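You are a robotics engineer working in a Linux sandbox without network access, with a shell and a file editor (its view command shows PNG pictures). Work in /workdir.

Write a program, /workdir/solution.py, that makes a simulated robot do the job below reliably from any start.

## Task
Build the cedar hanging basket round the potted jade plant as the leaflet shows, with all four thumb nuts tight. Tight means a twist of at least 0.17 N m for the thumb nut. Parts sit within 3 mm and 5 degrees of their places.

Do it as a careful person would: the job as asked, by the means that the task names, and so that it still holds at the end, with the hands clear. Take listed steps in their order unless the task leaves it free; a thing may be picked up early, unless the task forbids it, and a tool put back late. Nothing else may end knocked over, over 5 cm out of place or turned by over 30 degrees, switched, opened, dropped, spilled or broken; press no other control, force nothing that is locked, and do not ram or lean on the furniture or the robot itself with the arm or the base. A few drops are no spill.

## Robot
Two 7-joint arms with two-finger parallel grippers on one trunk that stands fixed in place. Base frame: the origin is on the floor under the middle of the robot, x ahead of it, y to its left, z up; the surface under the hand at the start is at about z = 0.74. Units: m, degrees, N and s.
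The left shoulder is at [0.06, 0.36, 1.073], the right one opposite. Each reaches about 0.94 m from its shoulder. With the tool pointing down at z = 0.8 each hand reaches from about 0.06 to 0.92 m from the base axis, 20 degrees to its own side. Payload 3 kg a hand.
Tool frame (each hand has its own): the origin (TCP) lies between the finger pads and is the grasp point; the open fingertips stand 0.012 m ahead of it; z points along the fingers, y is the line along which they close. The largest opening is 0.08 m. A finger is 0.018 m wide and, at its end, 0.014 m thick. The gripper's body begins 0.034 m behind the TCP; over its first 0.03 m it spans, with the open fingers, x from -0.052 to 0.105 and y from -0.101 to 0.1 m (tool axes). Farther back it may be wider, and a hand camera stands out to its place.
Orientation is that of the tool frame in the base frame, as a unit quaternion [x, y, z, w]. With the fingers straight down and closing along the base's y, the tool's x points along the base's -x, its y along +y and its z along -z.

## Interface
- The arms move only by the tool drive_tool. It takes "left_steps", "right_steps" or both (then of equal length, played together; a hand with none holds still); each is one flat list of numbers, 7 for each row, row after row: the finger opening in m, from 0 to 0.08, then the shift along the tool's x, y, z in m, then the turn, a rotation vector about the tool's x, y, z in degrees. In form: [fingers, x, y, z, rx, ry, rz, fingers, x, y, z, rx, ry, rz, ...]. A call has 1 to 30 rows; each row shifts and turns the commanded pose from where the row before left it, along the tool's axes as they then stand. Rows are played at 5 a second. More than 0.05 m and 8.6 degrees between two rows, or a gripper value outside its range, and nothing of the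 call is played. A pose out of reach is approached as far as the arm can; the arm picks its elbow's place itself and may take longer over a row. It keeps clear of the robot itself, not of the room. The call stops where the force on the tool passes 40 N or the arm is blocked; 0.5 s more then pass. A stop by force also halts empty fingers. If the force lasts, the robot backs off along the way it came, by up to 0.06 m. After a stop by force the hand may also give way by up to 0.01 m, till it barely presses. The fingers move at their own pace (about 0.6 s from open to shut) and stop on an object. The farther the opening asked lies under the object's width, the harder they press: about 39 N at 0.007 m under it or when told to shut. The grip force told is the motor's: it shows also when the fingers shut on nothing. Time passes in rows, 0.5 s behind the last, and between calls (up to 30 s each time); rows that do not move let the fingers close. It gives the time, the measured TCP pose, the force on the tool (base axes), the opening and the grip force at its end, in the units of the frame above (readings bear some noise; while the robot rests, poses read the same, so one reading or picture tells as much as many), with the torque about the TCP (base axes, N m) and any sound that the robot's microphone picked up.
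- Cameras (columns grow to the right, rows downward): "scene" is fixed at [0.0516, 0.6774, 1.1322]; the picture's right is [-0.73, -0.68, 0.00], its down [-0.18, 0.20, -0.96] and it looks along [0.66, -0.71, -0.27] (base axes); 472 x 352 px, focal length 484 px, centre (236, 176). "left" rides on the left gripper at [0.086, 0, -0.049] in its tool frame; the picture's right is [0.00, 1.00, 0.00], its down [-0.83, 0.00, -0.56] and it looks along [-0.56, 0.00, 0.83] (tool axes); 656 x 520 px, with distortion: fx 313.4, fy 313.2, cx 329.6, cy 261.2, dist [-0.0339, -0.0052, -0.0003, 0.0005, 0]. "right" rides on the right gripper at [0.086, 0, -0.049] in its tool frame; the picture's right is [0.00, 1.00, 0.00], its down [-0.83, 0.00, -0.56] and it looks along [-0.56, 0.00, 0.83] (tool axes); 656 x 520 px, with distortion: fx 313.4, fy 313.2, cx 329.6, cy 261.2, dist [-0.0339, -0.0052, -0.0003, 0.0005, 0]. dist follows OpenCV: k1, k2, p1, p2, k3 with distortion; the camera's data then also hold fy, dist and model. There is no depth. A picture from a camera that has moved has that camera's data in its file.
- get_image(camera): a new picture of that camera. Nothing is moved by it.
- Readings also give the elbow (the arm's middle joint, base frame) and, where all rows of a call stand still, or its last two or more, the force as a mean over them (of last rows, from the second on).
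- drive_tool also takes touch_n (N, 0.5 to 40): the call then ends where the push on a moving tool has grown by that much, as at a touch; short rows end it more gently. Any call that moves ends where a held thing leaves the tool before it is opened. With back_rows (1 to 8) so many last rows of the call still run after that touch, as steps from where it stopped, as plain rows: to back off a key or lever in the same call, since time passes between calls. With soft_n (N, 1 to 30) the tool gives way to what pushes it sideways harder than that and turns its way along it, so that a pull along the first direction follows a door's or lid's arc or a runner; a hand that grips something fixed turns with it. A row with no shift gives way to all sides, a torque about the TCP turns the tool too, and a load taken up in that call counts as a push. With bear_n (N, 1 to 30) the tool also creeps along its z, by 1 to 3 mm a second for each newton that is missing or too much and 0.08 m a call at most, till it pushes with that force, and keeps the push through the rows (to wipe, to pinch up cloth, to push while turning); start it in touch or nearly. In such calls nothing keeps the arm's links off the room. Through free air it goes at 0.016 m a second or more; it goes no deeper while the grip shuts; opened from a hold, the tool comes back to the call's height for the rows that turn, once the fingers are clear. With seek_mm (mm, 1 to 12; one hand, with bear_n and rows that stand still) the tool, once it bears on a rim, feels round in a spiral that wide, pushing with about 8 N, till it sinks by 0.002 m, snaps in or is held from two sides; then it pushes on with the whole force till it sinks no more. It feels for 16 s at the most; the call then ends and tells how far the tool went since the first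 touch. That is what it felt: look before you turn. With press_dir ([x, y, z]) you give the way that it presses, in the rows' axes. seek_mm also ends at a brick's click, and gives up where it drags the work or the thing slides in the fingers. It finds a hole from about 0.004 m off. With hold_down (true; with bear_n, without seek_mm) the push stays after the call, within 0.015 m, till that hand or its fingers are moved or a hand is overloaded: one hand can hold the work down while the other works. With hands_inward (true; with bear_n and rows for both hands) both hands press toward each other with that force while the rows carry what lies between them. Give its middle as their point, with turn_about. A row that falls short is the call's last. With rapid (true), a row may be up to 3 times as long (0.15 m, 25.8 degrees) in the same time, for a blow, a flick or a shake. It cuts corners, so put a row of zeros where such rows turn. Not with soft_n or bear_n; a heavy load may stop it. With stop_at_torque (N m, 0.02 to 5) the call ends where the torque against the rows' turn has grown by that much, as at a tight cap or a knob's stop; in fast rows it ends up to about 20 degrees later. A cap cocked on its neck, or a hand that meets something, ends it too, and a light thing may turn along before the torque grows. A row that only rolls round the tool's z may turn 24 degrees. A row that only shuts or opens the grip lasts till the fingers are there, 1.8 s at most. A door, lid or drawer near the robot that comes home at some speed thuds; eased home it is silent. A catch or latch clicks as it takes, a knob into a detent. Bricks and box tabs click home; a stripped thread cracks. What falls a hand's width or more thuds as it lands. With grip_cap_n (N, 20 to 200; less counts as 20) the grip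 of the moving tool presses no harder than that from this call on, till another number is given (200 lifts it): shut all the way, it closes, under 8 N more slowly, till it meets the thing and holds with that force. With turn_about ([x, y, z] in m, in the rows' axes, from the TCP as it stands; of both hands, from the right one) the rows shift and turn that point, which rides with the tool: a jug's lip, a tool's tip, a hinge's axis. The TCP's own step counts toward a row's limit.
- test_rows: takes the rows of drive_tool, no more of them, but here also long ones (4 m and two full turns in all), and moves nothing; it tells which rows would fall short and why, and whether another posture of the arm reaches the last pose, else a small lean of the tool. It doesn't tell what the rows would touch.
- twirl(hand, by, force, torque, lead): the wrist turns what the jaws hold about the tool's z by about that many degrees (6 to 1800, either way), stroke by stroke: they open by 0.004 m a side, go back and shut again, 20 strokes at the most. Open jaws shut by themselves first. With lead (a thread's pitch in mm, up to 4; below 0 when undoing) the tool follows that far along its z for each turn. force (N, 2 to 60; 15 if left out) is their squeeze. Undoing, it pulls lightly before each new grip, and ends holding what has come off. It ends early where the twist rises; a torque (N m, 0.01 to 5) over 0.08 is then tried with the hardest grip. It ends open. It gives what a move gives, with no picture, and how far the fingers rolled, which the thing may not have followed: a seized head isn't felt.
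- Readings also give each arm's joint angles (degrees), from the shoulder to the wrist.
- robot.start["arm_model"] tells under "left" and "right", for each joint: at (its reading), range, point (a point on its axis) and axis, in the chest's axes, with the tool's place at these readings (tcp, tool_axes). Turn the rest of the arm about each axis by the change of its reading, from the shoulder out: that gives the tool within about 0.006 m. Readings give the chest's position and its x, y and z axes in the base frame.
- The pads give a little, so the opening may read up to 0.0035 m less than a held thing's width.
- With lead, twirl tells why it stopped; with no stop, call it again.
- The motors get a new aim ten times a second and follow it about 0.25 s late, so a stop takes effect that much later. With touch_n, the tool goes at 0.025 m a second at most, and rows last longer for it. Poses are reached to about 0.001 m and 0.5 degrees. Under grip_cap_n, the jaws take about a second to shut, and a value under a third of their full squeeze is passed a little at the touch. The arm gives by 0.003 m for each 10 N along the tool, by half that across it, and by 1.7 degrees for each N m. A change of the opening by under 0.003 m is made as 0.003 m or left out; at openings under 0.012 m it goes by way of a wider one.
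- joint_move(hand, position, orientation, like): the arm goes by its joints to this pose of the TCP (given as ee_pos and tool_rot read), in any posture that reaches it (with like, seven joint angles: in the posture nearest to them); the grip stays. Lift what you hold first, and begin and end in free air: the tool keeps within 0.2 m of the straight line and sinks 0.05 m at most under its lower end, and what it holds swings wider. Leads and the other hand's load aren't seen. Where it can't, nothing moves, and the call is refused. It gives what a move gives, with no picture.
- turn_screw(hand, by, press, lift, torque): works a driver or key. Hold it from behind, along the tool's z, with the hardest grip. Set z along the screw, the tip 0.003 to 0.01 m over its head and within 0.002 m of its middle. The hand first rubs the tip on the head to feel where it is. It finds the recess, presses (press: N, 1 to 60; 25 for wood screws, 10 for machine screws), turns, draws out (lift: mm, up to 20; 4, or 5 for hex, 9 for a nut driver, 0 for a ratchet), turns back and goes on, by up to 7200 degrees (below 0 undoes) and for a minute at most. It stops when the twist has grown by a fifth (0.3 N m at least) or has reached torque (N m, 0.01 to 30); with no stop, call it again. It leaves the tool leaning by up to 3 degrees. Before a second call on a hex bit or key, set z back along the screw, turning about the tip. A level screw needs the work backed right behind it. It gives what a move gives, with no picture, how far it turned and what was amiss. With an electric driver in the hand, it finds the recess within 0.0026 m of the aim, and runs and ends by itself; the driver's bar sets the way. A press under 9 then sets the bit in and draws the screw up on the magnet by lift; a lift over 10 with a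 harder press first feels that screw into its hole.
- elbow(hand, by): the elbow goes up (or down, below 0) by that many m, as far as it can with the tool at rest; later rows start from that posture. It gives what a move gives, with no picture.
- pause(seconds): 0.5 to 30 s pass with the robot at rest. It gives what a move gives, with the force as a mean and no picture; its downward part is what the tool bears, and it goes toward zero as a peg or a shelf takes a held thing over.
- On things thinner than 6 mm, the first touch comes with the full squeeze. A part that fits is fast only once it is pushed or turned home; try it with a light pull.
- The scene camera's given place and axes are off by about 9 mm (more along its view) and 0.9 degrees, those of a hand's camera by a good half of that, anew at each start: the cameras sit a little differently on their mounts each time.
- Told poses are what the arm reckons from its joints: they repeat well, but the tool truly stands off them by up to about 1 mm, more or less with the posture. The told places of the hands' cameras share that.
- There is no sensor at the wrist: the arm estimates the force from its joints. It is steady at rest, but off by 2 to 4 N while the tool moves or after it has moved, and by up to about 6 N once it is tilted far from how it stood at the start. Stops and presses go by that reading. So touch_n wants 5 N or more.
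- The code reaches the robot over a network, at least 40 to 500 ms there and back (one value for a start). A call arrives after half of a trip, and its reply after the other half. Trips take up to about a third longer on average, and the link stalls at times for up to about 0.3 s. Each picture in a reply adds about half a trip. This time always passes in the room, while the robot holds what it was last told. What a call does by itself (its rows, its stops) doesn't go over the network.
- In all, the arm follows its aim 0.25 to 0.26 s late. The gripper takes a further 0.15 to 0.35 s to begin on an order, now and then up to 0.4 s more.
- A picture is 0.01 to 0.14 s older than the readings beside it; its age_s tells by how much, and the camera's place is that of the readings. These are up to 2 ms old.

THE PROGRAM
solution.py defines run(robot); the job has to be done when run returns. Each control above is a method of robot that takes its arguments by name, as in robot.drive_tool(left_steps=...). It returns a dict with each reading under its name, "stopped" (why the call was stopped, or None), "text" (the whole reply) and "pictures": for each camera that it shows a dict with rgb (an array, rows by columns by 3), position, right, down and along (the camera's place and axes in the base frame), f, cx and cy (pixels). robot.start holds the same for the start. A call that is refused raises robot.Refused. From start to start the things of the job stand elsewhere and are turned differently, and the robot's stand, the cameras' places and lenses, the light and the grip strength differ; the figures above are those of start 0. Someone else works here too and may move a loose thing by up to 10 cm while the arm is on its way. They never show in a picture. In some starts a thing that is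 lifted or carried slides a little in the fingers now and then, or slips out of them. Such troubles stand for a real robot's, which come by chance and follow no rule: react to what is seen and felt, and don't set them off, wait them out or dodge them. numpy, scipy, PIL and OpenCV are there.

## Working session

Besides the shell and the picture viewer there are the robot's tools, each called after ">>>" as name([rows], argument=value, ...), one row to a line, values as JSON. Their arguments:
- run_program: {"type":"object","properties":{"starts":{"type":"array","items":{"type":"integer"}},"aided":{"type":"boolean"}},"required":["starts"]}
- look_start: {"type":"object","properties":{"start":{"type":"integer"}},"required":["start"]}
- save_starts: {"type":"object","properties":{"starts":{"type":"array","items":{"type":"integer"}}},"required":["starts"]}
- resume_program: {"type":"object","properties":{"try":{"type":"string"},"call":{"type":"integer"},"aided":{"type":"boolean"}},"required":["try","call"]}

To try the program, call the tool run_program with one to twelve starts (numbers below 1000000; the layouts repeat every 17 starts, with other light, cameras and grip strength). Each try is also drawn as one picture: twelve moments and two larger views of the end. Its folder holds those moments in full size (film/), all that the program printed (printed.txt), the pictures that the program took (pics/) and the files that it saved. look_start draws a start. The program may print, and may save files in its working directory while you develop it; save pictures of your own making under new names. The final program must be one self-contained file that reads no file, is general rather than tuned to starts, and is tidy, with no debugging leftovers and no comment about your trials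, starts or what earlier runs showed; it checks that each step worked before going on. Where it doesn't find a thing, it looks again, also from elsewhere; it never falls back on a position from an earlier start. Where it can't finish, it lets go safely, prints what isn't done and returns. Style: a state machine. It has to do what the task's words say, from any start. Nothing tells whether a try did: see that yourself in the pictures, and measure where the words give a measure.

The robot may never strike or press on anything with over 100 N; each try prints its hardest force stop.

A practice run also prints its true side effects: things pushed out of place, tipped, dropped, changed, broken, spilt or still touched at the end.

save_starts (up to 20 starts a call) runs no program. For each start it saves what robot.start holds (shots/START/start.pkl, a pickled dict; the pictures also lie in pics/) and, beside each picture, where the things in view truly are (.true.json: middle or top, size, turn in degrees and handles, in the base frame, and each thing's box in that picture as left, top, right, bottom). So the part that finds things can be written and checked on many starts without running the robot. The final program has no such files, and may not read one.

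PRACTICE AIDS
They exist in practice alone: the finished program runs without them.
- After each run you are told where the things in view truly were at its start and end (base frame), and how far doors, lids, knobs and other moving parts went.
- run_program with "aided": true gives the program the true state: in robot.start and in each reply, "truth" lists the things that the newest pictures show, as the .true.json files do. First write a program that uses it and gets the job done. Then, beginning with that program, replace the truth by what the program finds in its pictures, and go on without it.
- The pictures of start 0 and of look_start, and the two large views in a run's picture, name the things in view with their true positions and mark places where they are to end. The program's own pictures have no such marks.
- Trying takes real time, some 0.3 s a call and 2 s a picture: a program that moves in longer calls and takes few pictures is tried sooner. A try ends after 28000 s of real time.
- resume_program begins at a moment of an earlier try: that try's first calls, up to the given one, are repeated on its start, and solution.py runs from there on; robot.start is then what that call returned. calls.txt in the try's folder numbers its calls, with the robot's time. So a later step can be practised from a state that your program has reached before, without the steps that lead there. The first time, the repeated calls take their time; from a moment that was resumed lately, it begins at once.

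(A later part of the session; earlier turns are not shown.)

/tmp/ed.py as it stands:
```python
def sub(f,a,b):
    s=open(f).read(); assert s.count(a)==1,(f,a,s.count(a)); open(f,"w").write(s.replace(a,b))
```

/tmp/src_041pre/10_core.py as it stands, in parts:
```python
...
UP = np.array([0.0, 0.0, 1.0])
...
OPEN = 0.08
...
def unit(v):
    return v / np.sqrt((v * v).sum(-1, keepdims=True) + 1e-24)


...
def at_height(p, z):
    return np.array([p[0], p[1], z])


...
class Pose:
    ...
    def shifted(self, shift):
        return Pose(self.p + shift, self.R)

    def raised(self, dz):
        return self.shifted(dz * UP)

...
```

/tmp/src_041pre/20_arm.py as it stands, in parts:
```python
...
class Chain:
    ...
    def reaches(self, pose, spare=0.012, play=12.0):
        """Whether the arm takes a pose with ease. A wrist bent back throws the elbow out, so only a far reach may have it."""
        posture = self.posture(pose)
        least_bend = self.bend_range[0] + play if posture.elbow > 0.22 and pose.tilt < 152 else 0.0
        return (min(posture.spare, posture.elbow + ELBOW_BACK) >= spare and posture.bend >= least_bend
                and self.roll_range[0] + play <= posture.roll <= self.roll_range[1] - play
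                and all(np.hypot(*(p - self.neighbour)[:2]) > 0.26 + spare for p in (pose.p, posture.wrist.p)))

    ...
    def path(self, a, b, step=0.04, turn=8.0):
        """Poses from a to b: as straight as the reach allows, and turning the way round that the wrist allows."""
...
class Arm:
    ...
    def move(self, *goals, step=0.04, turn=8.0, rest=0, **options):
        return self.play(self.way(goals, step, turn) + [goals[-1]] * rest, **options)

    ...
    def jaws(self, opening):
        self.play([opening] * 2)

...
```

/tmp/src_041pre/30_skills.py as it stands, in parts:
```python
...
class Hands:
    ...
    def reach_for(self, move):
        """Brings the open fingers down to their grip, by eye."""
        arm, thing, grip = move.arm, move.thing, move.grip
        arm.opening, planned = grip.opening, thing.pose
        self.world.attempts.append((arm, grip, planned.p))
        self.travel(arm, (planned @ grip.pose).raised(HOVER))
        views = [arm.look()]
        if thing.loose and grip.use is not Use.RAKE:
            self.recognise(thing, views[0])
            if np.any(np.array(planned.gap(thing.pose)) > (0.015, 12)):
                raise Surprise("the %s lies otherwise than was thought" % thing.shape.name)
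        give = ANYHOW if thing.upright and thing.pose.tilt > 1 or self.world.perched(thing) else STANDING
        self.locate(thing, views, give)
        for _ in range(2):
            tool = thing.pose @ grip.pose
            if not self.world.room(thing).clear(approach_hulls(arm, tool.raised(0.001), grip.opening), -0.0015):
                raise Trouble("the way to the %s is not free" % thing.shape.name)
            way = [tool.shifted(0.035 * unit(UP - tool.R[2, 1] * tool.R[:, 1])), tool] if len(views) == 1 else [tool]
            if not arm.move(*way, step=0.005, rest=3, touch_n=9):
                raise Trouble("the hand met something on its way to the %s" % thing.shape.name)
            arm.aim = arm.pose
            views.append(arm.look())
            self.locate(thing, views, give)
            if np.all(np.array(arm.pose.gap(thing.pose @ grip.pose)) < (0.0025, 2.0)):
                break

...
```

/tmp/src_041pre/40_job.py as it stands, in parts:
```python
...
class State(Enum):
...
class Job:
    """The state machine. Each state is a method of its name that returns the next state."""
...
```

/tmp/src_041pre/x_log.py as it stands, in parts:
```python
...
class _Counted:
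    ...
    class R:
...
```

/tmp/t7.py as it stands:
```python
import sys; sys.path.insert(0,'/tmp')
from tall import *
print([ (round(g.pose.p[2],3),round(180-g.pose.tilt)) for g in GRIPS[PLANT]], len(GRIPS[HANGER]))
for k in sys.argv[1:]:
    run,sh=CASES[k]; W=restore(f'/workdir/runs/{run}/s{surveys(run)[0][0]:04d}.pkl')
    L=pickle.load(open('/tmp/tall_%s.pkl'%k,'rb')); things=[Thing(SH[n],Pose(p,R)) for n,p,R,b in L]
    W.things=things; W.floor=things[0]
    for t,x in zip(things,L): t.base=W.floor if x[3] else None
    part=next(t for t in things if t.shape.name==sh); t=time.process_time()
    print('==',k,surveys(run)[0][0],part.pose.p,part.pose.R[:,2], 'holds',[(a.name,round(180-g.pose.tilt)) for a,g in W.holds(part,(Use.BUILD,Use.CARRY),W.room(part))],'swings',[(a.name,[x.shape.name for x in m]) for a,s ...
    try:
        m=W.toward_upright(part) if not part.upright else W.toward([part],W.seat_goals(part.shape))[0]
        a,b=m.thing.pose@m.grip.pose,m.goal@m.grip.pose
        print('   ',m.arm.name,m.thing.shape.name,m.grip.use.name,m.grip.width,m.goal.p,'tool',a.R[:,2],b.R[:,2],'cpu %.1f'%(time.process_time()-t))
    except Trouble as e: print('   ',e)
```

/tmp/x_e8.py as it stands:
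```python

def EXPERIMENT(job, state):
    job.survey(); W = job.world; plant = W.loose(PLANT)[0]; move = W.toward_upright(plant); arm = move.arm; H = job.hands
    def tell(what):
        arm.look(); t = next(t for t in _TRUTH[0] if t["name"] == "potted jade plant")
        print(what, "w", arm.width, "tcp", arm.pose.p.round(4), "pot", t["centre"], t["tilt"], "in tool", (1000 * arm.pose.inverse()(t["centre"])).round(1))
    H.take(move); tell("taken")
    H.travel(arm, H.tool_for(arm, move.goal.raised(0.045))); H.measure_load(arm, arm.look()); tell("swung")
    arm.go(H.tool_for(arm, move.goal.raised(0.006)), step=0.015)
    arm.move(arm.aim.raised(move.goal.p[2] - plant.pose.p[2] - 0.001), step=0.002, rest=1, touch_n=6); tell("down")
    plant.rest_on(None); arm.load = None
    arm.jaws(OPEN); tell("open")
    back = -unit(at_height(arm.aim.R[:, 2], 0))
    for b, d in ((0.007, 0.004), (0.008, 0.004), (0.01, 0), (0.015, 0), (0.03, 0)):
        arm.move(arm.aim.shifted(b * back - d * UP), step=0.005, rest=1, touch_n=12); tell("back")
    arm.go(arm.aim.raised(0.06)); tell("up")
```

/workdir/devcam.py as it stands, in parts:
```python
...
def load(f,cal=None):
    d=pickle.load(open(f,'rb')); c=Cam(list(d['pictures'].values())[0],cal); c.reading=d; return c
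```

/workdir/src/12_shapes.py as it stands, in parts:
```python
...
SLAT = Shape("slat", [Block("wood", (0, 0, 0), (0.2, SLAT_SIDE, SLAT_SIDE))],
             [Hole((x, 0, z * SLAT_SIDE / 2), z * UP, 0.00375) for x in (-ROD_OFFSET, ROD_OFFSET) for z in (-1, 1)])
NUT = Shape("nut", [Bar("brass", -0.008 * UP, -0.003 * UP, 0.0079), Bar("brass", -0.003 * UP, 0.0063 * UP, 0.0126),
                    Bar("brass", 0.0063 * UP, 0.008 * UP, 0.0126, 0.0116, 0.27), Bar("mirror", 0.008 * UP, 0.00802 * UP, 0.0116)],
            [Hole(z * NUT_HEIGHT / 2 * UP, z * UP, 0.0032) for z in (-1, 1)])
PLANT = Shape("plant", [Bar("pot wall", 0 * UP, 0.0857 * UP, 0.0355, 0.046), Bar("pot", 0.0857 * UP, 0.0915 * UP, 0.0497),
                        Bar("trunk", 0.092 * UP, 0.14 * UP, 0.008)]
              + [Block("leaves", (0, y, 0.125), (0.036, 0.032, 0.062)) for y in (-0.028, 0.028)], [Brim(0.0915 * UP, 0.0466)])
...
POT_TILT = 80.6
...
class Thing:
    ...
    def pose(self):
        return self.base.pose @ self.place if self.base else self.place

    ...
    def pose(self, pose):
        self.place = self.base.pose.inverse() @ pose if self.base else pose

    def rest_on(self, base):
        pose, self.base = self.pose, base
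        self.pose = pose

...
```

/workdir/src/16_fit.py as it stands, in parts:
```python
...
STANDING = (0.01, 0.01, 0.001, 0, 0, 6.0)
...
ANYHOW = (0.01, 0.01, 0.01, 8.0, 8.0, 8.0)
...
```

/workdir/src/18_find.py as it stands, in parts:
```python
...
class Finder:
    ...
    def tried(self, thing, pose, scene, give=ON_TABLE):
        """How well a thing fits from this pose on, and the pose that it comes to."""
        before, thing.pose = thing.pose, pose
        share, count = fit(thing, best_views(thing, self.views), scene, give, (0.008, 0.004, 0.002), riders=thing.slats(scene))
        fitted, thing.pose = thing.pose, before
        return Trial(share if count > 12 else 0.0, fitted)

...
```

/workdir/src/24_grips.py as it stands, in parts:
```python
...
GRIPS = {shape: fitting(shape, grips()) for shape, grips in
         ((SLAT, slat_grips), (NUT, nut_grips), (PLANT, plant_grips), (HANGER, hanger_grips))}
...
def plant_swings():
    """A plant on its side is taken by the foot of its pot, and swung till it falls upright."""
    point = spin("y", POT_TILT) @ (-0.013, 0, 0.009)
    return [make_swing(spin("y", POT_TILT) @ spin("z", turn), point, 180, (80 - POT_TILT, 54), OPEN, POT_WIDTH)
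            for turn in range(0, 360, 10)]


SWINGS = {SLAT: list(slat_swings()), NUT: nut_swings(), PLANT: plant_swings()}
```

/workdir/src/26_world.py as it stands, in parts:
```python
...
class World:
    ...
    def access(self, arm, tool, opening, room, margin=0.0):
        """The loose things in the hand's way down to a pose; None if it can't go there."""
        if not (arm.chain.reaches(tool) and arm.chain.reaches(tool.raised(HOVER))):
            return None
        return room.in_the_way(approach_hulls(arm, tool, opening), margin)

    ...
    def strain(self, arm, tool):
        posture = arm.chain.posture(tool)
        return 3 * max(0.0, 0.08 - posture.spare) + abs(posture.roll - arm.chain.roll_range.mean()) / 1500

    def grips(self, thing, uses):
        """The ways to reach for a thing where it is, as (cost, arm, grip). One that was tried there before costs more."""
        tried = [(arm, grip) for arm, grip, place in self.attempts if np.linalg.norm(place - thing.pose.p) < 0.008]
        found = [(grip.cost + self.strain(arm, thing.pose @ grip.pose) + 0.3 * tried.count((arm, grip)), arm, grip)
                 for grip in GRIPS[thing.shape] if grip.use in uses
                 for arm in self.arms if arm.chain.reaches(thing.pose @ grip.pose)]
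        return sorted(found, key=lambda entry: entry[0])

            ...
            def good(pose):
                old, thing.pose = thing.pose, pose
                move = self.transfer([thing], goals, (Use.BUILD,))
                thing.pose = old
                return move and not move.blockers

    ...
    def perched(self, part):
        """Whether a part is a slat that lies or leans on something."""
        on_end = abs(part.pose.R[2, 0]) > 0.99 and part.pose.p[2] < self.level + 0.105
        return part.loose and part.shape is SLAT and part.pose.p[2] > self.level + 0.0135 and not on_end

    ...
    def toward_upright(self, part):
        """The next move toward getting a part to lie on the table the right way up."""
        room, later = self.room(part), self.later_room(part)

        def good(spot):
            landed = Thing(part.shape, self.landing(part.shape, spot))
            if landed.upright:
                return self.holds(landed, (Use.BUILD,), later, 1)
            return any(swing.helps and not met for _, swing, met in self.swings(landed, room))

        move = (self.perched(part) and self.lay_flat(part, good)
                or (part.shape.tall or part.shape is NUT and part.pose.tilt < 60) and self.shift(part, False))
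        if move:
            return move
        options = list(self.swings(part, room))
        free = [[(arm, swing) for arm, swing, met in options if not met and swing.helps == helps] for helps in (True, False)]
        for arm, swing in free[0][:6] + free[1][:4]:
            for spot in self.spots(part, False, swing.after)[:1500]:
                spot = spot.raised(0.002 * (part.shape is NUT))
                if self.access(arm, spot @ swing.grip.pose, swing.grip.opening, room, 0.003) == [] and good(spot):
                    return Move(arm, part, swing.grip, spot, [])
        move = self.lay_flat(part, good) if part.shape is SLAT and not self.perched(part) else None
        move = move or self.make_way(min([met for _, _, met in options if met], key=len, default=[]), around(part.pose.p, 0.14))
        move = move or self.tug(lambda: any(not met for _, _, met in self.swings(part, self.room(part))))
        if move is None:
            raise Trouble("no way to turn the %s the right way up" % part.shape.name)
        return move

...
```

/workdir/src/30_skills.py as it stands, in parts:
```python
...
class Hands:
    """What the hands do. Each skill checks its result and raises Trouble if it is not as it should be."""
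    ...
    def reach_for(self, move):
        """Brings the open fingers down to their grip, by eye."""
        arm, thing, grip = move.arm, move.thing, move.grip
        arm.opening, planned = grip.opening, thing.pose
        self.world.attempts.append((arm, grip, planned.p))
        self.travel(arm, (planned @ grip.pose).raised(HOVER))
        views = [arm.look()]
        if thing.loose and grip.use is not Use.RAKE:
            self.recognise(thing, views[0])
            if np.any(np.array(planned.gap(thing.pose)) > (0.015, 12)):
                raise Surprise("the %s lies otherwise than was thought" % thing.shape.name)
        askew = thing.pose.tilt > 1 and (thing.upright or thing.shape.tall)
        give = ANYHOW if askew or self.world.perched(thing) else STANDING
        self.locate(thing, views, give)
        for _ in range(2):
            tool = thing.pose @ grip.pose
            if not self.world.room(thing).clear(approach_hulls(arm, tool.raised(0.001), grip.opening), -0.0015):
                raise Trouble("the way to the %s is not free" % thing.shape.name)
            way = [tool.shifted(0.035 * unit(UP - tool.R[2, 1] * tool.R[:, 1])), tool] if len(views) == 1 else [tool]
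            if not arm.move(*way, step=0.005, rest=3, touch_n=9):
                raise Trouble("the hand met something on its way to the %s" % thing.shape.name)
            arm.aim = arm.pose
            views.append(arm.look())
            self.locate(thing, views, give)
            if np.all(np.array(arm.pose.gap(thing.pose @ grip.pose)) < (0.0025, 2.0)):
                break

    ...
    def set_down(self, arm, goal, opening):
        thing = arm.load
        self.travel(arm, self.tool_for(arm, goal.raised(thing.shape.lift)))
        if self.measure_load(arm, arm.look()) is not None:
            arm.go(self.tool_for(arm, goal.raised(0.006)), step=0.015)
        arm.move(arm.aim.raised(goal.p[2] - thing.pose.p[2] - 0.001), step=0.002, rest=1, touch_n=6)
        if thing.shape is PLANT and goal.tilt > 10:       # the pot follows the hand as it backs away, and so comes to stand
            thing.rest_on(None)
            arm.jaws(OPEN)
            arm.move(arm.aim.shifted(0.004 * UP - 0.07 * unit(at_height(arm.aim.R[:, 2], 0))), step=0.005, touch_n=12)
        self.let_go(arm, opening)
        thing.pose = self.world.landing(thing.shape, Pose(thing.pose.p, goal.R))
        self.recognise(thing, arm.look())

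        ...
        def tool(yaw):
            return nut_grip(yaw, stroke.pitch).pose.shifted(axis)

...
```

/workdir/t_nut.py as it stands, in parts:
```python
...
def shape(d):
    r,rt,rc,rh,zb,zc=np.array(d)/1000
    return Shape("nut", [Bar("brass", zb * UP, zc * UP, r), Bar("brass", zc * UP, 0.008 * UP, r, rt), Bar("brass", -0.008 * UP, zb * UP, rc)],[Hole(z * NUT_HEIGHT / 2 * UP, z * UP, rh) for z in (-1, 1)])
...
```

View /workdir/v/m.png

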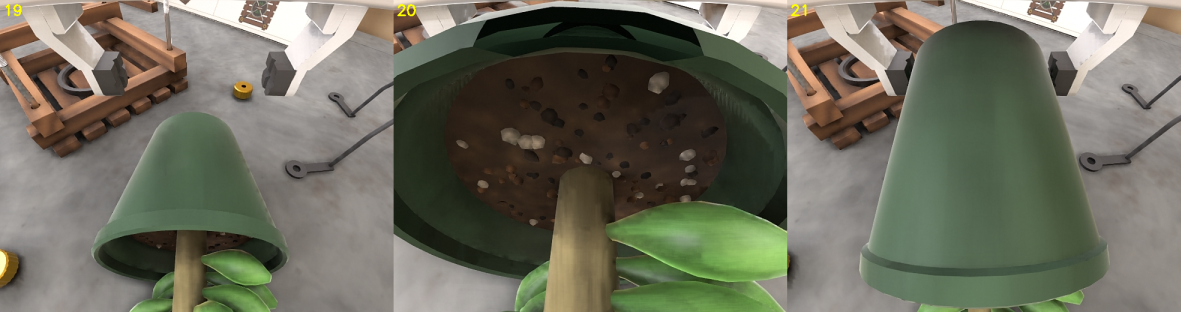

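```bash
cd /workdir; python3 - <<'E'
import sys; sys.path.insert(0,'/tmp')
from ed import sub
sub('src/24_grips.py','''(-0.013, 0, 0.009)''','''(-0.008, 0, 0.012)''')
sub('src/24_grips.py','''(80 - POT_TILT, 54)''','''(88 - POT_TILT, 60)''')
E
./res.sh 037_start2045 245 /tmp/x_e8.py
```

```text
/workdir/runs/037_start2045/s0245.pkl
```

>>> resume_program(try="037_start2045", call=245, aided=true)

```text
start 2045: the program ran to its end; ended at 548 s after 80 calls; force stops 0; side effects: none; picture: runs/043_start2045/film.png
truly, at the start (base frame, m): basket floor middle [0.71, -0.127, 0.793], turned -93.0 degrees; cedar slat middle [0.419, 0.006, 0.75], turned 47.0 degrees; cedar slat middle [0.567, 0.11, 0.75], turned -113.0 degrees; cedar slat middle [0.69, 0.106, 0.75], turned -92.0 degrees; cedar slat middle [0.731, 0.135, 0.75], turned -88.0 degrees; cedar slat middle [0.783, 0.174, 0.75], turned -83.0 degrees; cedar slat middle [0.837, 0.135, 0.75], turned -89.0 degrees; potted jade plant middle [0.579, -0.317, 0.818], turned -100.0 degrees; basket hanger middle [0.709, -0.502, 0.862], turned -88.0 degrees; thumb nut middle [0.542, -0.149, 0.748], turned -171.0 degrees; thumb nut middle [0.449, -0.112, 0.748], turned -143.0 degrees; thumb nut middle [0.692, -0.315, 0.748], turned -162.0 degrees; thumb nut middle [0.574, -0.212, 0.748], turned 18.0 degrees; young elephant ear middle [0.59, 0.461, 0.872], turned 0.0 degrees; young money tree middle [0.705, 0.46, 0.856], turned 0.0 degrees; nursery pack middle [0.705, 0.47, 0.777], turned -90.0 degrees
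truly, at the end (base frame, m): basket floor middle [0.571, -0.139, 0.793], turned -95.0 degrees; cedar slat middle [0.491, -0.133, 0.782], turned 85.0 degrees; cedar slat middle [0.651, -0.145, 0.782], turned -95.0 degrees; cedar slat middle [0.69, 0.106, 0.75], turned -92.0 degrees; cedar slat middle [0.731, 0.135, 0.75], turned -88.0 degrees; cedar slat middle [0.577, -0.059, 0.802], turned -5.0 degrees; cedar slat middle [0.837, 0.135, 0.75], turned -89.0 degrees; potted jade plant middle [0.51, -0.39, 0.818], turned -106.0 degrees; basket hanger middle [0.709, -0.502, 0.862], turned -88.0 degrees; thumb nut middle [0.39, -0.151, 0.748], turned -172.0 degrees; thumb nut middle [0.391, -0.299, 0.748], turned -143.0 degrees; thumb nut middle [0.692, -0.315, 0.748], turned -162.0 degrees; thumb nut middle [0.39, -0.21, 0.748], turned 18.0 degrees; moss pole middle [0.645, 0.588, 0.857], turned -90.0 degrees; watering stake middle [0.585, 0.588, 0.808], turned -90.0 degrees; young elephant ear middle [0.59, 0.461, 0.872], turned 0.0 degrees
taken w 0.0756 tcp [ 0.5452 -0.3521  0.829 ] pot [0.494, -0.393, 0.831] 82 in tool [65.3  0.3  6.1]
swung w 0.0756 tcp [ 0.5115 -0.3895  0.8161] pot [0.479, -0.408, 0.87] 29 in tool [65.4  0.5  5.7]
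down w 0.0756 tcp [ 0.5092 -0.3902  0.7708] pot [0.478, -0.408, 0.826] 28 in tool [65.7  0.3  5.1]
open w 0.08 tcp [ 0.5094 -0.3897  0.7698] pot [0.482, -0.402, 0.826] 22 in tool [63.6  3.1 -0.7]
back w 0.08 tcp [ 0.5152 -0.3863  0.7664] pot [0.492, -0.397, 0.824] 15 in tool [62.7  2.4 -5.2]
back w 0.08 tcp [ 0.5216 -0.3828  0.7639] pot [0.496, -0.395, 0.823] 12 in tool [65.4  2.4 -3.7]
back w 0.08 tcp [ 0.5301 -0.3783  0.7643] pot [0.501, -0.393, 0.822] 8 in tool [66.2  2.   0.9]
back w 0.08 tcp [ 0.5427 -0.3709  0.7641] pot [0.51, -0.39, 0.818] 0 in tool [65.5  0.1  7.2]
back w 0.08 tcp [ 0.569  -0.3543  0.7643] pot [0.51, -0.39, 0.818] 0 in tool [80.2 -0.8 34.7]
up w 0.08 tcp [ 0.5687 -0.3551  0.824 ] pot [0.51, -0.39, 0.818] 0 in tool [27.5  0.1 62.8]
```

```bash
cd /workdir; python3 - <<'E'
import sys; sys.path.insert(0,'/tmp')
from ed import sub
sub('src/30_skills.py','''        if thing.shape is PLANT and goal.tilt > 10:       # the pot follows the hand as it backs away, and so comes to stand
            thing.rest_on(None)
            arm.jaws(OPEN)
            arm.move(arm.aim.shifted(0.004 * UP - 0.07 * unit(at_height(arm.aim.R[:, 2], 0))), step=0.005, touch_n=12)
''','''        if thing.shape is PLANT and goal.tilt > 10:       # the pot leans on the hand, and comes to stand as that backs away
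            thing.rest_on(None)
            arm.jaws(OPEN)
            arm.move(*(backed(arm.aim, by).raised(-0.008) for by in (0.015, BACKING)), step=0.003, touch_n=12)
''')
sub('src/24_grips.py','''SWINGS = {SLAT''','''def backed(tool, by):
    """A leaning tool, drawn back on the level."""
    return tool.shifted(-by * unit(at_height(tool.R[:, 2], 0)))


BACKING = 0.07                        # so far the hand backs away from a pot that it has swung
SWINGS = {SLAT''')
sub('src/26_world.py','''                spot = spot.raised(0.002 * (part.shape is NUT))
                if self.access(arm, spot @ swing.grip.pose, swing.grip.opening, room, 0.003) == [] and good(spot):
''','''                spot = spot.raised(0.002 * (part.shape is NUT))
                tools = [backed(spot @ swing.grip.pose, by) for by in ((0, BACKING / 2, BACKING) if part.shape is PLANT else (0,))]
                if all(self.access(arm, tool, swing.grip.opening, room, 0.003) == [] for tool in tools) and good(spot):
''')
E
python3 /tmp/t7.py 2045 3001 3004; cat > /tmp/x_few.py <<'E'

Hands.tighten = lambda self, nut: self.world.tight.append(nut)
Job.nuts = lambda self: State.STOP
MOST_TROUBLES = 4
E
./res.sh 040_start3005 868 /tmp/x_few.py
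```

```text
[(np.float64(0.129), 0), (np.float64(0.135), 12), (np.float64(0.135), 12), (np.float64(0.129), 0), (np.float64(0.135), 12), (np.float64(0.135), 12)] 82
== 2045 245 [ 0.5549 -0.3449  0.7767] [-0.7508 -0.6454  0.1406] holds [] swings [('right', []), ('right', [])]
    right plant CARRY 0.075 [ 0.45   -0.45    0.7569] tool [-0.0558 -0.0974 -0.9937] [-0.75  -0.433 -0.5  ] cpu 0.3
== 3001 456 [ 0.3377 -0.4281  0.7735] [-0.8695  0.4503  0.2028] holds [] swings [('right', []), ('right', [])]
    right plant CARRY 0.075 [ 0.45   -0.42    0.7558] tool [-0.1683  0.041  -0.9849] [-0.75   0.433 -0.5  ] cpu 0.2
== 3004 571 [ 0.5182 -0.3163  0.7754] [-0.0737 -0.9877  0.1378] holds [] swings [('right', []), ('right', [])]
    right plant CARRY 0.075 [ 0.48   -0.45    0.7567] tool [-0.0527 -0.0993 -0.9937] [-0.75  -0.433 -0.5  ] cpu 0.3
/workdir/runs/040_start3005/s0868.pkl
```

>>> resume_program(try="040_start3005", call=868, aided=true)

```text
start 3005: the program ran to its end; ended at 1948 s after 66 calls; force stops 0; side effects: none; picture: runs/044_start3005/film.png
truly, at the start (base frame, m): basket floor middle [0.724, -0.097, 0.793], turned 88.0 degrees; cedar slat middle [0.461, 0.159, 0.75], turned -138.0 degrees; cedar slat middle [0.617, 0.169, 0.75], turned -94.0 degrees; cedar slat middle [0.675, 0.21, 0.75], turned -100.0 degrees; cedar slat middle [0.743, 0.158, 0.75], turned -90.0 degrees; cedar slat middle [0.791, 0.129, 0.75], turned -87.0 degrees; cedar slat middle [0.843, 0.122, 0.75], turned -90.0 degrees; potted jade plant middle [0.489, -0.395, 0.818], turned -113.0 degrees; basket hanger middle [0.747, -0.452, 0.862], turned 90.0 degrees; thumb nut middle [0.575, -0.104, 0.748], turned 52.0 degrees; thumb nut middle [0.447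, -0.022, 0.748], turned -161.0 degrees; thumb nut middle [0.514, -0.158, 0.748], turned -90.0 degrees; thumb nut middle [0.652, -0.24, 0.748], turned 134.0 degrees; young elephant ear middle [0.59, 0.461, 0.872], turned 0.0 degrees; young money tree middle [0.705, 0.46, 0.856], turned 0.0 degrees; nursery pack middle [0.705, 0.47, 0.777], turned -90.0 degrees
truly, at the end (base frame, m): basket floor middle [0.53, -0.081, 0.793], turned 90.0 degrees; cedar slat middle [0.451, -0.08, 0.782], turned -90.0 degrees; cedar slat middle [0.611, -0.08, 0.782], turned -90.0 degrees; cedar slat middle [0.531, -0.001, 0.802], turned 180.0 degrees; cedar slat middle [0.531, -0.16, 0.802], turned 180.0 degrees; cedar slat middle [0.611, -0.081, 0.822], turned -90.0 degrees; cedar slat middle [0.451, -0.08, 0.822], turned 89.0 degrees; potted jade plant middle [0.53, -0.08, 0.83], turned -90.0 degrees; basket hanger middle [0.557, -0.353, 0.79], turned -92.0 degrees; thumb nut middle [0.54, 0.091, 0.748], turned 53.0 degrees; thumb nut middle [0.48, 0.09, 0.748], turned -161.0 degrees; thumb nut middle [0.54, -0.241, 0.748], turned -91.0 degrees; thumb nut middle [0.652, -0.24, 0.748], turned 134.0 degrees; moss pole middle [0.645, 0.588, 0.857], turned -90.0 degrees; watering stake middle [0.585, 0.588, 0.808], turned -90.0 degrees; young elephant ear middle [0.59, 0.461, 0.872], turned 0.0 degrees
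Trouble (turn fallen parts the right way up): the way to the hanger is not free
Not done: 1 x hanger not built in
Not done: 4 x nut not built in
Not done: 4 x nut not tight
```

```bash
cd /workdir; awk '/PERFORM/{p=1} p{print} /TROUBLE/{exit}' runs/044_start3005/log.txt | cut -c1-190; uptime; nproc
```

```text
 1924.0 PERFORM right CARRY hanger [ 0.559  -0.239   0.8264] yaw 89 -> [ 0.57   -0.39    0.7394] yaw -91 open 0.060
 1941.4     . 931 r [ 0.5522 -0.4234  0.8276] yaw 84.0 tilt 35.4 F [ 1.7 -0.6  3.1] Tz -0.16 w 0.0598 g0 q [  -5   28  -11  119   35   64 -129] el 0.03   
 1941.4   look 19 right
 1941.4       fit hanger [19] 0.58/241 by [1.  0.8 0. ] [ 0.  -0.  -0.2] ERR [-0.7 -0.8 -0.7] yaw 0.4 tilt 107.8/108
 1941.4       fit hanger [19] 0.63/251 by [-0.7  2.7 -1.3] [0.7 0.3 0.2] ERR [-1.2  2.4 -3.5] yaw 1.5 tilt 108.5/108
 1941.4       fit hanger [19] 0.63/251 by [-0.7  2.7 -1.3] [0.7 0.3 0.2] ERR [-1.2  2.4 -3.5] yaw 1.5 tilt 108.5/108
 1941.4       fit hanger [19] 0.68/241 by [ 0.2 -4.2  1.8] [ 0.1 -0.2 -0.2] ERR [-1.1 -1.7 -1.9] yaw 0.7 tilt 108.6/108
 1941.4 TROUBLE the way to the hanger is not free | upright:2524 perform:2192 take:2148 reach_for:2131
 20:58:28 up 15:53,  0 users,  load average: 0.07, 0.07, 0.08
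2
```

```bash
cd /workdir; python3 - <<'E'
import sys; sys.path.insert(0,'/tmp')
from ed import sub
sub('src/30_skills.py','''        askew = thing.pose.tilt > 1 and (thing.upright or thing.shape.tall)
        give = ANYHOW if askew or self.world.perched(thing) else STANDING
''','''        give = ANYHOW if thing.upright and thing.pose.tilt > 1 or self.world.perched(thing) else STANDING
''')
sub('src/26_world.py','''        found = [(grip.cost + self.strain(arm, thing.pose @ grip.pose) + 0.3 * tried.count((arm, grip)), arm, grip)
                 for grip in GRIPS[thing.shape] if grip.use in uses
                 for arm in self.arms if arm.chain.reaches(thing.pose @ grip.pose)]
''','''        tools = [(grip, thing.pose @ grip.pose) for grip in GRIPS[thing.shape] if grip.use in uses]
        found = [(grip.cost + self.strain(arm, tool) + abs(tool.R[2, 1]) + 0.3 * tried.count((arm, grip)), arm, grip)
                 for (grip, tool), arm in product(tools, self.arms) if arm.chain.reaches(tool)]
''')
E
python3 /tmp/t7.py 3005 3002; sed -i 's/MOST_TROUBLES = 4/MOST_TROUBLES = 9/' /tmp/x_few.py; python3 -c "
import pickle; print(pickle.load(open('/workdir/runs/040_start3005/s0868.pkl','rb'))['troubles'])"; ./res.sh 040_start3005 868 /tmp/x_few.py
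```

```text
[(np.float64(0.129), 0), (np.float64(0.135), 12), (np.float64(0.135), 12), (np.float64(0.129), 0), (np.float64(0.135), 12), (np.float64(0.135), 12)] 82
== 3005 868 [ 0.559  -0.2392  0.8261] [-0.0274 -0.9518 -0.3055] holds [('right', 76), ('right', 90), ('right', 76), ('right', 76), ('right', 90)] swings []
    right hanger CARRY 0.026 [ 0.54   -0.39    0.7394] tool [ 0.0146  0.5266 -0.85  ] [-0.0261 -0.9699 -0.2419] cpu 0.2
== 3002 694 [ 0.5621 -0.0968  0.7711] [-0.0058 -0.638   0.77  ] holds [('right', 0), ('right', 0), ('right', 12), ('right', 12), ('right', 12), ('right', 12)] swings []
    right plant BUILD 0.0165 [0.48   0.15   0.7395] tool [ 0.0058  0.638  -0.77  ] [ 0.  0. -1.] cpu 0.2
7
/workdir/runs/040_start3005/s0868.pkl
```

>>> resume_program(try="040_start3005", call=868, aided=true)

```text
start 3005: the program ran to its end; ended at 2165 s after 173 calls; force stops 0; side effects: none; picture: runs/045_start3005/film.png
truly, at the start (base frame, m): basket floor middle [0.724, -0.097, 0.793], turned 88.0 degrees; cedar slat middle [0.461, 0.159, 0.75], turned -138.0 degrees; cedar slat middle [0.617, 0.169, 0.75], turned -94.0 degrees; cedar slat middle [0.675, 0.21, 0.75], turned -100.0 degrees; cedar slat middle [0.743, 0.158, 0.75], turned -90.0 degrees; cedar slat middle [0.791, 0.129, 0.75], turned -87.0 degrees; cedar slat middle [0.843, 0.122, 0.75], turned -90.0 degrees; potted jade plant middle [0.489, -0.395, 0.818], turned -113.0 degrees; basket hanger middle [0.747, -0.452, 0.862], turned 90.0 degrees; thumb nut middle [0.575, -0.104, 0.748], turned 52.0 degrees; thumb nut middle [0.447, -0.022, 0.748], turned -161.0 degrees; thumb nut middle [0.514, -0.158, 0.748], turned -90.0 degrees; thumb nut middle [0.652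, -0.24, 0.748], turned 134.0 degrees; young elephant ear middle [0.59, 0.461, 0.872], turned 0.0 degrees; young money tree middle [0.705, 0.46, 0.856], turned 0.0 degrees; nursery pack middle [0.705, 0.47, 0.777], turned -90.0 degrees
truly, at the end (base frame, m): basket floor middle [0.53, -0.081, 0.793], turned 90.0 degrees; cedar slat middle [0.45, -0.08, 0.782], turned -90.0 degrees; cedar slat middle [0.611, -0.08, 0.782], turned -90.0 degrees; cedar slat middle [0.531, -0.001, 0.802], turned 180.0 degrees; cedar slat middle [0.531, -0.16, 0.802], turned 180.0 degrees; cedar slat middle [0.611, -0.081, 0.822], turned -90.0 degrees; cedar slat middle [0.451, -0.08, 0.822], turned 89.0 degrees; potted jade plant middle [0.53, -0.08, 0.83], turned -90.0 degrees; basket hanger middle [0.529, -0.081, 0.954], turned 90.0 degrees; thumb nut middle [0.54, 0.091, 0.748], turned 53.0 degrees; thumb nut middle [0.48, 0.09, 0.748], turned -161.0 degrees; thumb nut middle [0.54, -0.241, 0.748], turned -91.0 degrees; thumb nut middle [0.652, -0.24, 0.748], turned 134.0 degrees; moss pole middle [0.645, 0.588, 0.857], turned -90.0 degrees; watering stake middle [0.585, 0.588, 0.808], turned -90.0 degrees; young elephant ear middle [0.59, 0.461, 0.872], turned 0.0 degrees
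Trouble (turn fallen parts the right way up): the hanger has slid in the hand
Not done: 4 x nut not built in
Not done: 4 x nut not tight
```

```bash
cd /workdir; awk '/PERFORM/{p=1} p{print} /BUILD_IN/{exit}' runs/045_start3005/log.txt | grep -v "look" | awk '/STATE survey/{s=1} /STATE upright/{s=0} !s || /hanger/' | cut -c1-190
```

```text
 1924.1 PERFORM right CARRY hanger [ 0.5591 -0.2394  0.8261] yaw -91 -> [ 0.54   -0.39    0.7394] yaw 89 open 0.060
 1941.2     . 931 r [ 0.5543 -0.4263  0.8267] yaw 88.4 tilt 31.5 F [-1.7 -0.1  2.7] Tz -0.35 w 0.0598 g0 q [  -6   22  -10  129   48   49 -142] el 0.02   
 1941.2       fit hanger [19] 0.57/255 by [0.9 3.2 0. ] [-0.   0.  -0.3] ERR [-1.   1.1 -0.9] yaw 0.4 tilt 107.7/108
 1941.2       fit hanger [19] 0.57/266 by [ 1.9 10.1 -3.3] [ 1.  -0.4 -0.5] ERR [ 0.1 12.  -6.2] yaw -1.1 tilt 108.7/108
 1941.2       fit hanger [19] 0.51/263 by [ 2.   6.6 -2.3] [ 0.  -0.  -0.4] ERR [ 0.1  7.8 -3.2] yaw -0.1 tilt 107.7/108
 1941.2       fit hanger [19] 0.52/263 by [ 0.1  0.6 -0.3] [ 0.  0. -0.] ERR [ 0.2  8.4 -3.5] yaw -0.1 tilt 107.7/108
 1946.4     . 933 r [ 0.5545 -0.414   0.7644] yaw 87.9 tilt 31.6 F [0.7 0.7 2.3] Tz -0.04 w 0.0598 g0 q [  -7   31   -6  127   55   43 -147] el 0.02   
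 1946.4       fit hanger [20] 0.55/76 by [-0.9 -5.1  2.3] [-0.  0.  0.] ERR [-0.7  3.3 -1.2] yaw -0.1 tilt 107.7/108
 1946.4       fit hanger [19, 20] 0.51/338 by [0.1 1.4 0.1] [ 0. -0.  0.] ERR [-0.5  4.7 -1.1] yaw -0.0 tilt 107.7/108
 1948.8     . 935 r [ 0.5536 -0.4178  0.766 ] yaw 87.1 tilt 32.2 F [0.2 1.4 0.2] Tz -0.07 w 0.0598 g0 q [  -7   31   -6  126   54   44 -147] el 0.02   
 1948.8       fit hanger [21] 0.51/88 by [-0.4 -2.  -0.4] [ 0.   0.  -0.1] ERR [-1.   2.7 -1.5] yaw -0.1 tilt 107.7/108
 1948.8       fit hanger [19, 20, 21] 0.54/419 by [-0.8 -2.9  0. ] [ 0.  -0.   0.4] ERR [-1.  -0.2 -1.5] yaw 0.3 tilt 107.7/108
 1951.4     . 937 r [ 0.5536 -0.4178  0.766 ] yaw 87.2 tilt 32.1 F [-0.2  1.5  0.3] Tz -0.08 w 0.0254 g29 q [  -7   31   -6  126   54   44 -147] el 0.02   
 1954.9     . 938 r [ 0.5531 -0.4177  0.8111] yaw 87.3 tilt 32.0 F [ 1.   1.2 -1.4] Tz -0.10 w 0.0254 g29 q [  -6   24   -8  129   51   47 -143] el 0.02   
 1954.9       fit hanger held 0.35/28 by [-3.8  1.7 -4.2] [-1.8 -0.5  1. ] ERR [-1.3  0.6 -2.8] yaw 0.2 tilt 106.2/108
 1954.9       fit hanger held 0.33/47 by [ 1.2 -1.2 -2.6] [-0.1  3.4  0.4] ERR [  0.   -1.2 -12.2] yaw 12.0 tilt 107.6/108
 1954.9       fit hanger held 0.27/52 by [-3.1 -1.8  7.9] [2.5 0.2 1.1] ERR [ -0.9  -0.  -15.2] yaw 2.7 tilt 110.4/108
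 1954.9 TROUBLE the hanger has slid in the hand | upright:2523 perform:2191 take:2154 watch:2109
 1954.9 STATE recover call 939
 1956.9     . 940 r [ 0.5531 -0.4177  0.8111] yaw 87.3 tilt 32.0 F [ 1.   1.3 -1.7] Tz -0.11 w 0.0254 g29 q [  -6   24   -8  129   51   47 -143] el 0.02   
 1956.9       fit hanger held 0.28/39 by [-2.6 -2.8 -0.1] [ 1.3 -1.   0.5] ERR [-0.7 -1.9 -5.1] yaw -1.4 tilt 109.3/108
 1956.9       fit hanger held 0.35/47 by [ 1.5 -0.8 -3. ] [-0.1  3.4  0.3] ERR [  0.2  -0.8 -12.6] yaw 11.7 tilt 107.6/108
 1956.9       fit hanger held 0.39/53 by [-3.9 -1.1  5.4] [ 2.1 -0.2  1.3] ERR [ -1.    0.4 -17. ] yaw 1.8 tilt 110.1/108
 1956.9 PUT_AWAY 
 1959.8     . 942 r [ 0.5537 -0.4182  0.831 ] yaw 87.3 tilt 32.0 F [ 1.4 -0.9 -1.7] Tz -0.16 w 0.0252 g29 q [  -6   21   -8  130   49   48 -140] el 0.02   
 1962.3     . 943 r [ 0.5632 -0.5107  0.8583] yaw 87.7 tilt 31.8 F [ 0.2  0.6 -1.2] Tz -0.12 w 0.0252 g29 q [ -10   23  -15  122   43   58 -142] el 0.03   
 1963.9     . 944 r [ 0.5633 -0.5108  0.8582] yaw 87.7 tilt 31.8 F [-0.8 -0.3 -2.2] Tz -0.23 w 0.0252 g29 q [ -25   22    1  122   36   55 -139] el -0.00   
 1965.8     . 945 r [ 0.5636 -0.5102  0.8132] yaw 87.8 tilt 31.7 F [ 0.2 -0.6 -0.4] Tz -0.23 w 0.0252 g29 q [ -25   28    1  121   38   51 -142] el -0.00   
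 1965.8       fit hanger held 0.45/28 by [-1.5  0.   0.8] [-0.1 -0.3  0.4] ERR [-0.5  0.7 -0.4] yaw 0.1 tilt 107.5/107
 1965.8       fit hanger held 0.34/45 by [-0.7 -2.2  6.4] [2.2 0.5 0.4] ERR [-0.3  0.  -7.4] yaw 2.5 tilt 109.8/107
 1965.8       fit hanger held 0.33/51 by [-2.1 -0.2  1.1] [0.3 0.  0.7] ERR [ -0.7   0.7 -16.9] yaw 1.4 tilt 107.9/107
 1968.5     . 947 r [ 0.5633 -0.5104  0.7729] yaw 87.8 tilt 31.7 F [-0.7 -1.1  1. ] Tz -0.15 w 0.0252 g29 q [ -26   34    2  120   40   47 -144] el -0.01   
 1970.4     . 948 r [ 0.5631 -0.5105  0.7668] yaw 87.9 tilt 32.0 F [1.3 1.4 1.1] Tz 0.05 w 0.0252 g30 q [ -26   34    2  119   40   47 -144] el -0.01   
 1972.7     . 949 r [ 0.5636 -0.5106  0.7868] yaw 87.9 tilt 32.0 F [ 0.6  0.5 -0.7] Tz -0.20 w 0.0372 g0 q [ -26   32    2  120   39   49 -143] el -0.01   
 1974.6     . 950 r [ 0.5635 -0.5105  0.8266] yaw 87.9 tilt 32.0 F [ 0.2  0.1 -0.8] Tz -0.13 w 0.0372 g0 q [ -26   26    2  121   37   52 -140] el -0.00   
 1974.6       fit hanger [25] 0.74/213 by [ 0.4 -2.7  0. ] [ 0.  -0.   0.3] ERR [-1.  -2.5 -0.4] yaw 0.5 tilt 107.7/108
 1974.6       fit hanger [25] 0.23/214 by [-0.8 -3.2  0. ] [ 0.   0.  -0.8] ERR [  1.5 112.6  70.9] yaw -0.5 tilt 0.0/108
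 1974.6       fit hanger [25] 0.83/217 by [ 0.1  3.2 -0.6] [0.8 0.  0.1] ERR [-0.8  1.2 -2.7] yaw 0.7 tilt 108.6/108
 2070.0        hanger [ 0.5684 -0.331   0.8266] -91 108 
 2070.0 STATE upright call 998
 2070.0 PERFORM right CARRY hanger [ 0.5684 -0.331   0.8266] yaw -91 -> [ 0.57   -0.39    0.7394] yaw 89 open 0.060
 2081.1     . 999 r [ 0.5632 -0.5165  0.8262] yaw 88.5 tilt 32.0 F [ 1.5 -0.3  1.4] Tz -0.07 w 0.06 g0 q [ -11   28  -14  120   44   56 -146] el 0.03   
 2081.1       fit hanger [44] 0.72/258 by [ 0.1 -2.3  0. ] [-0.   0.  -0.1] ERR [-1.1 -2.9 -0.4] yaw 0.5 tilt 107.7/108
 2081.1       fit hanger [44] 0.17/245 by [0.7 5.8 0. ] [ 0.   0.  -1.9] ERR [  3.1 120.8  70.9] yaw -1.3 tilt 0.0/108
 2081.1       fit hanger [44] 0.80/261 by [ 0.2  3.2 -0.5] [ 0.8 -0.   0. ] ERR [-0.9  0.8 -2.5] yaw 0.5 tilt 108.6/108
 2081.1       fit hanger [44] 0.72/262 by [ 0.   2.  -1.4] [ 0. -0.  0.] ERR [-1.1 -0.9 -1.7] yaw 0.6 tilt 107.7/108
 2081.1       fit hanger [44] 0.72/262 by [ 0.1  0.2 -0. ] [-0.  0. -0.] ERR [-1.  -0.7 -1.7] yaw 0.6 tilt 107.7/108
 2086.4     . 1001 r [ 0.563  -0.5167  0.7658] yaw 88.1 tilt 31.5 F [ 0.6 -1.6  1.8] Tz -0.07 w 0.06 g0 q [ -13   36  -11  118   48   52 -150] el 0.03   
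 2086.4       fit hanger [45] 0.51/73 by [ -2.8 -13.8  -0.1] [0. 0. 1.] ERR [ -1.8 -14.6  -1.9] yaw 1.6 tilt 107.7/108
 2086.4       fit hanger [44, 45] 0.55/348 by [ 1.6 10.8  0.1] [-0.   0.  -0.7] ERR [-1.5 -3.7 -1.8] yaw 0.9 tilt 107.7/108
 2088.8     . 1003 r [ 0.5626 -0.5189  0.7658] yaw 88.6 tilt 31.4 F [0.2 0.8 0.9] Tz -0.08 w 0.06 g0 q [ -13   36  -12  117   48   52 -150] el 0.03   
 2088.8       fit hanger [46] 0.47/79 by [ -0.9 -13.7  -0.1] [-0.  -0.   0.6] ERR [ -1.3 -17.5  -1.9] yaw 1.5 tilt 107.7/108
 2088.8       fit hanger [44, 45, 46] 0.28/410 by [-0.4  0.2 -0. ] [ 0. -0.  0.] ERR [ -1.7 -17.3  -1.9] yaw 1.5 tilt 107.7/108
 2091.7     . 1005 r [ 0.5623 -0.5198  0.7657] yaw 88.6 tilt 31.8 F [ 2.  -0.3  1. ] Tz 0.01 w 0.0252 g29 q [ -13   36  -11  117   48   52 -150] el 0.03   
 2095.2     . 1006 r [ 0.5631 -0.52    0.8109] yaw 88.6 tilt 31.6 F [-0.3  1.4 -1. ] Tz -0.20 w 0.0252 g29 q [ -13   30  -13  119   44   55 -147] el 0.03   
 2095.2       fit hanger held 0.42/33 by [-1.3  1.1 -9.4] [-2.  -0.3  0.3] ERR [ -2.1 -18.7  -5.3] yaw -0.2 tilt 105.6/108
 2095.2       fit hanger held 0.46/33 by [-1.5  1.3 -1.5] [-2.  -0.5  0.3] ERR [ -2.2 -18.6  -5.4] yaw -1.1 tilt 105.6/108
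 2095.2       fit hanger held 0.29/52 by [-6.4  0.8 -0.6] [-0.8 -1.3  1.7] ERR [ -3.8 -18.3 -14.9] yaw -2.1 tilt 106.8/108
 2097.5     . 1008 r [ 0.5626 -0.5204  0.8101] yaw 88.6 tilt 31.7 F [-0.1  1.8 -0.2] Tz -0.30 w 0.0252 g28 q [ -24   29    0  120   38   52 -143] el 0.00   
 2102.8     . 1009 r [ 0.5706 -0.3917  0.9641] yaw 87.8 tilt 74.2 F [-1.  -3.5  1.5] Tz 0.05 w 0.0252 g30 q [ 15  20   4 122 -66  90 -35] el -0.01   
 2102.8       fit hanger held 0.00/64 by [  1.6 -44.9  -5.2] [-14.7  -0.5  -0.1] ERR [ -1.4 -15.8   9.7] yaw 0.4 tilt 15.0/3
 2102.8       fit hanger held 0.35/47 by [  7.1 -17.4  -4.4] [-5.6 -2.2 -1.2] ERR [ 0.7 -7.3  6. ] yaw -0.8 tilt 6.1/3
 2102.8       fit hanger held 0.56/32 by [  1.7 -10.9  -2.5] [-3.  -0.5  0. ] ERR [-1.3 -6.3  0.4] yaw 0.6 tilt 3.3/3
 2105.5     . 1011 r [ 0.5702 -0.3912  0.9452] yaw 88.1 tilt 71.4 F [-0.5  0.4  4.5] Tz 0.01 w 0.0252 g29 q [ 14  21   4 122 -65  87 -34] el -0.01   
 2107.5     . 1012 r [ 0.5701 -0.3912  0.9384] yaw 88.0 tilt 71.4 F [-0.5  0.3  4.1] Tz 0.13 w 0.0252 g28 q [ 14  22   4 122 -65  87 -34] el -0.01 STOP stopped in row 6 (right hand): the for
 2109.8     . 1013 r [ 0.5701 -0.3913  0.9587] yaw 88.2 tilt 71.3 F [-1.6 -1.1 -1.1] Tz 0.10 w 0.0602 g0 q [ 14  20   4 122 -64  88 -36] el -0.01   
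 2111.7     . 1014 r [ 0.5701 -0.3915  0.9988] yaw 88.0 tilt 71.4 F [ 0.   0.3 -1.2] Tz -0.10 w 0.0602 g0 q [ 14  15   4 122 -64  89 -39] el -0.00   
 2111.7       fit hanger [49] 0.60/132 by [-0.7 -0.7  0. ] [ 0.   0.  -0.1] ERR [-0.7 -1.2 -1.1] yaw -0.5 tilt 0.0/0
 2111.7       fit hanger [49] 0.60/132 by [-0.7 -0.7  0. ] [ 0.   0.  -0.1] ERR [-0.7 -1.2 -1.1] yaw -0.5 tilt 0.0/0
 2111.7       fit hanger [49] 0.61/134 by [-2.6 -1.1 -4.8] [-0.2  0.7  1. ] ERR [-1.8 -1.8 -5.9] yaw 0.6 tilt 0.8/0
 2111.7 STATE upright call 1015
 2111.7 STATE site call 1015
 2111.7 STATE slats call 1015
 2111.7 STATE plant call 1015
 2111.7 STATE hanger call 1015
 2111.7 BUILD_IN right BUILD hanger [ 0.5703 -0.3912  0.7394] yaw 89 -> [ 0.5298 -0.0813  0.8315] yaw 90 open 0.030
```

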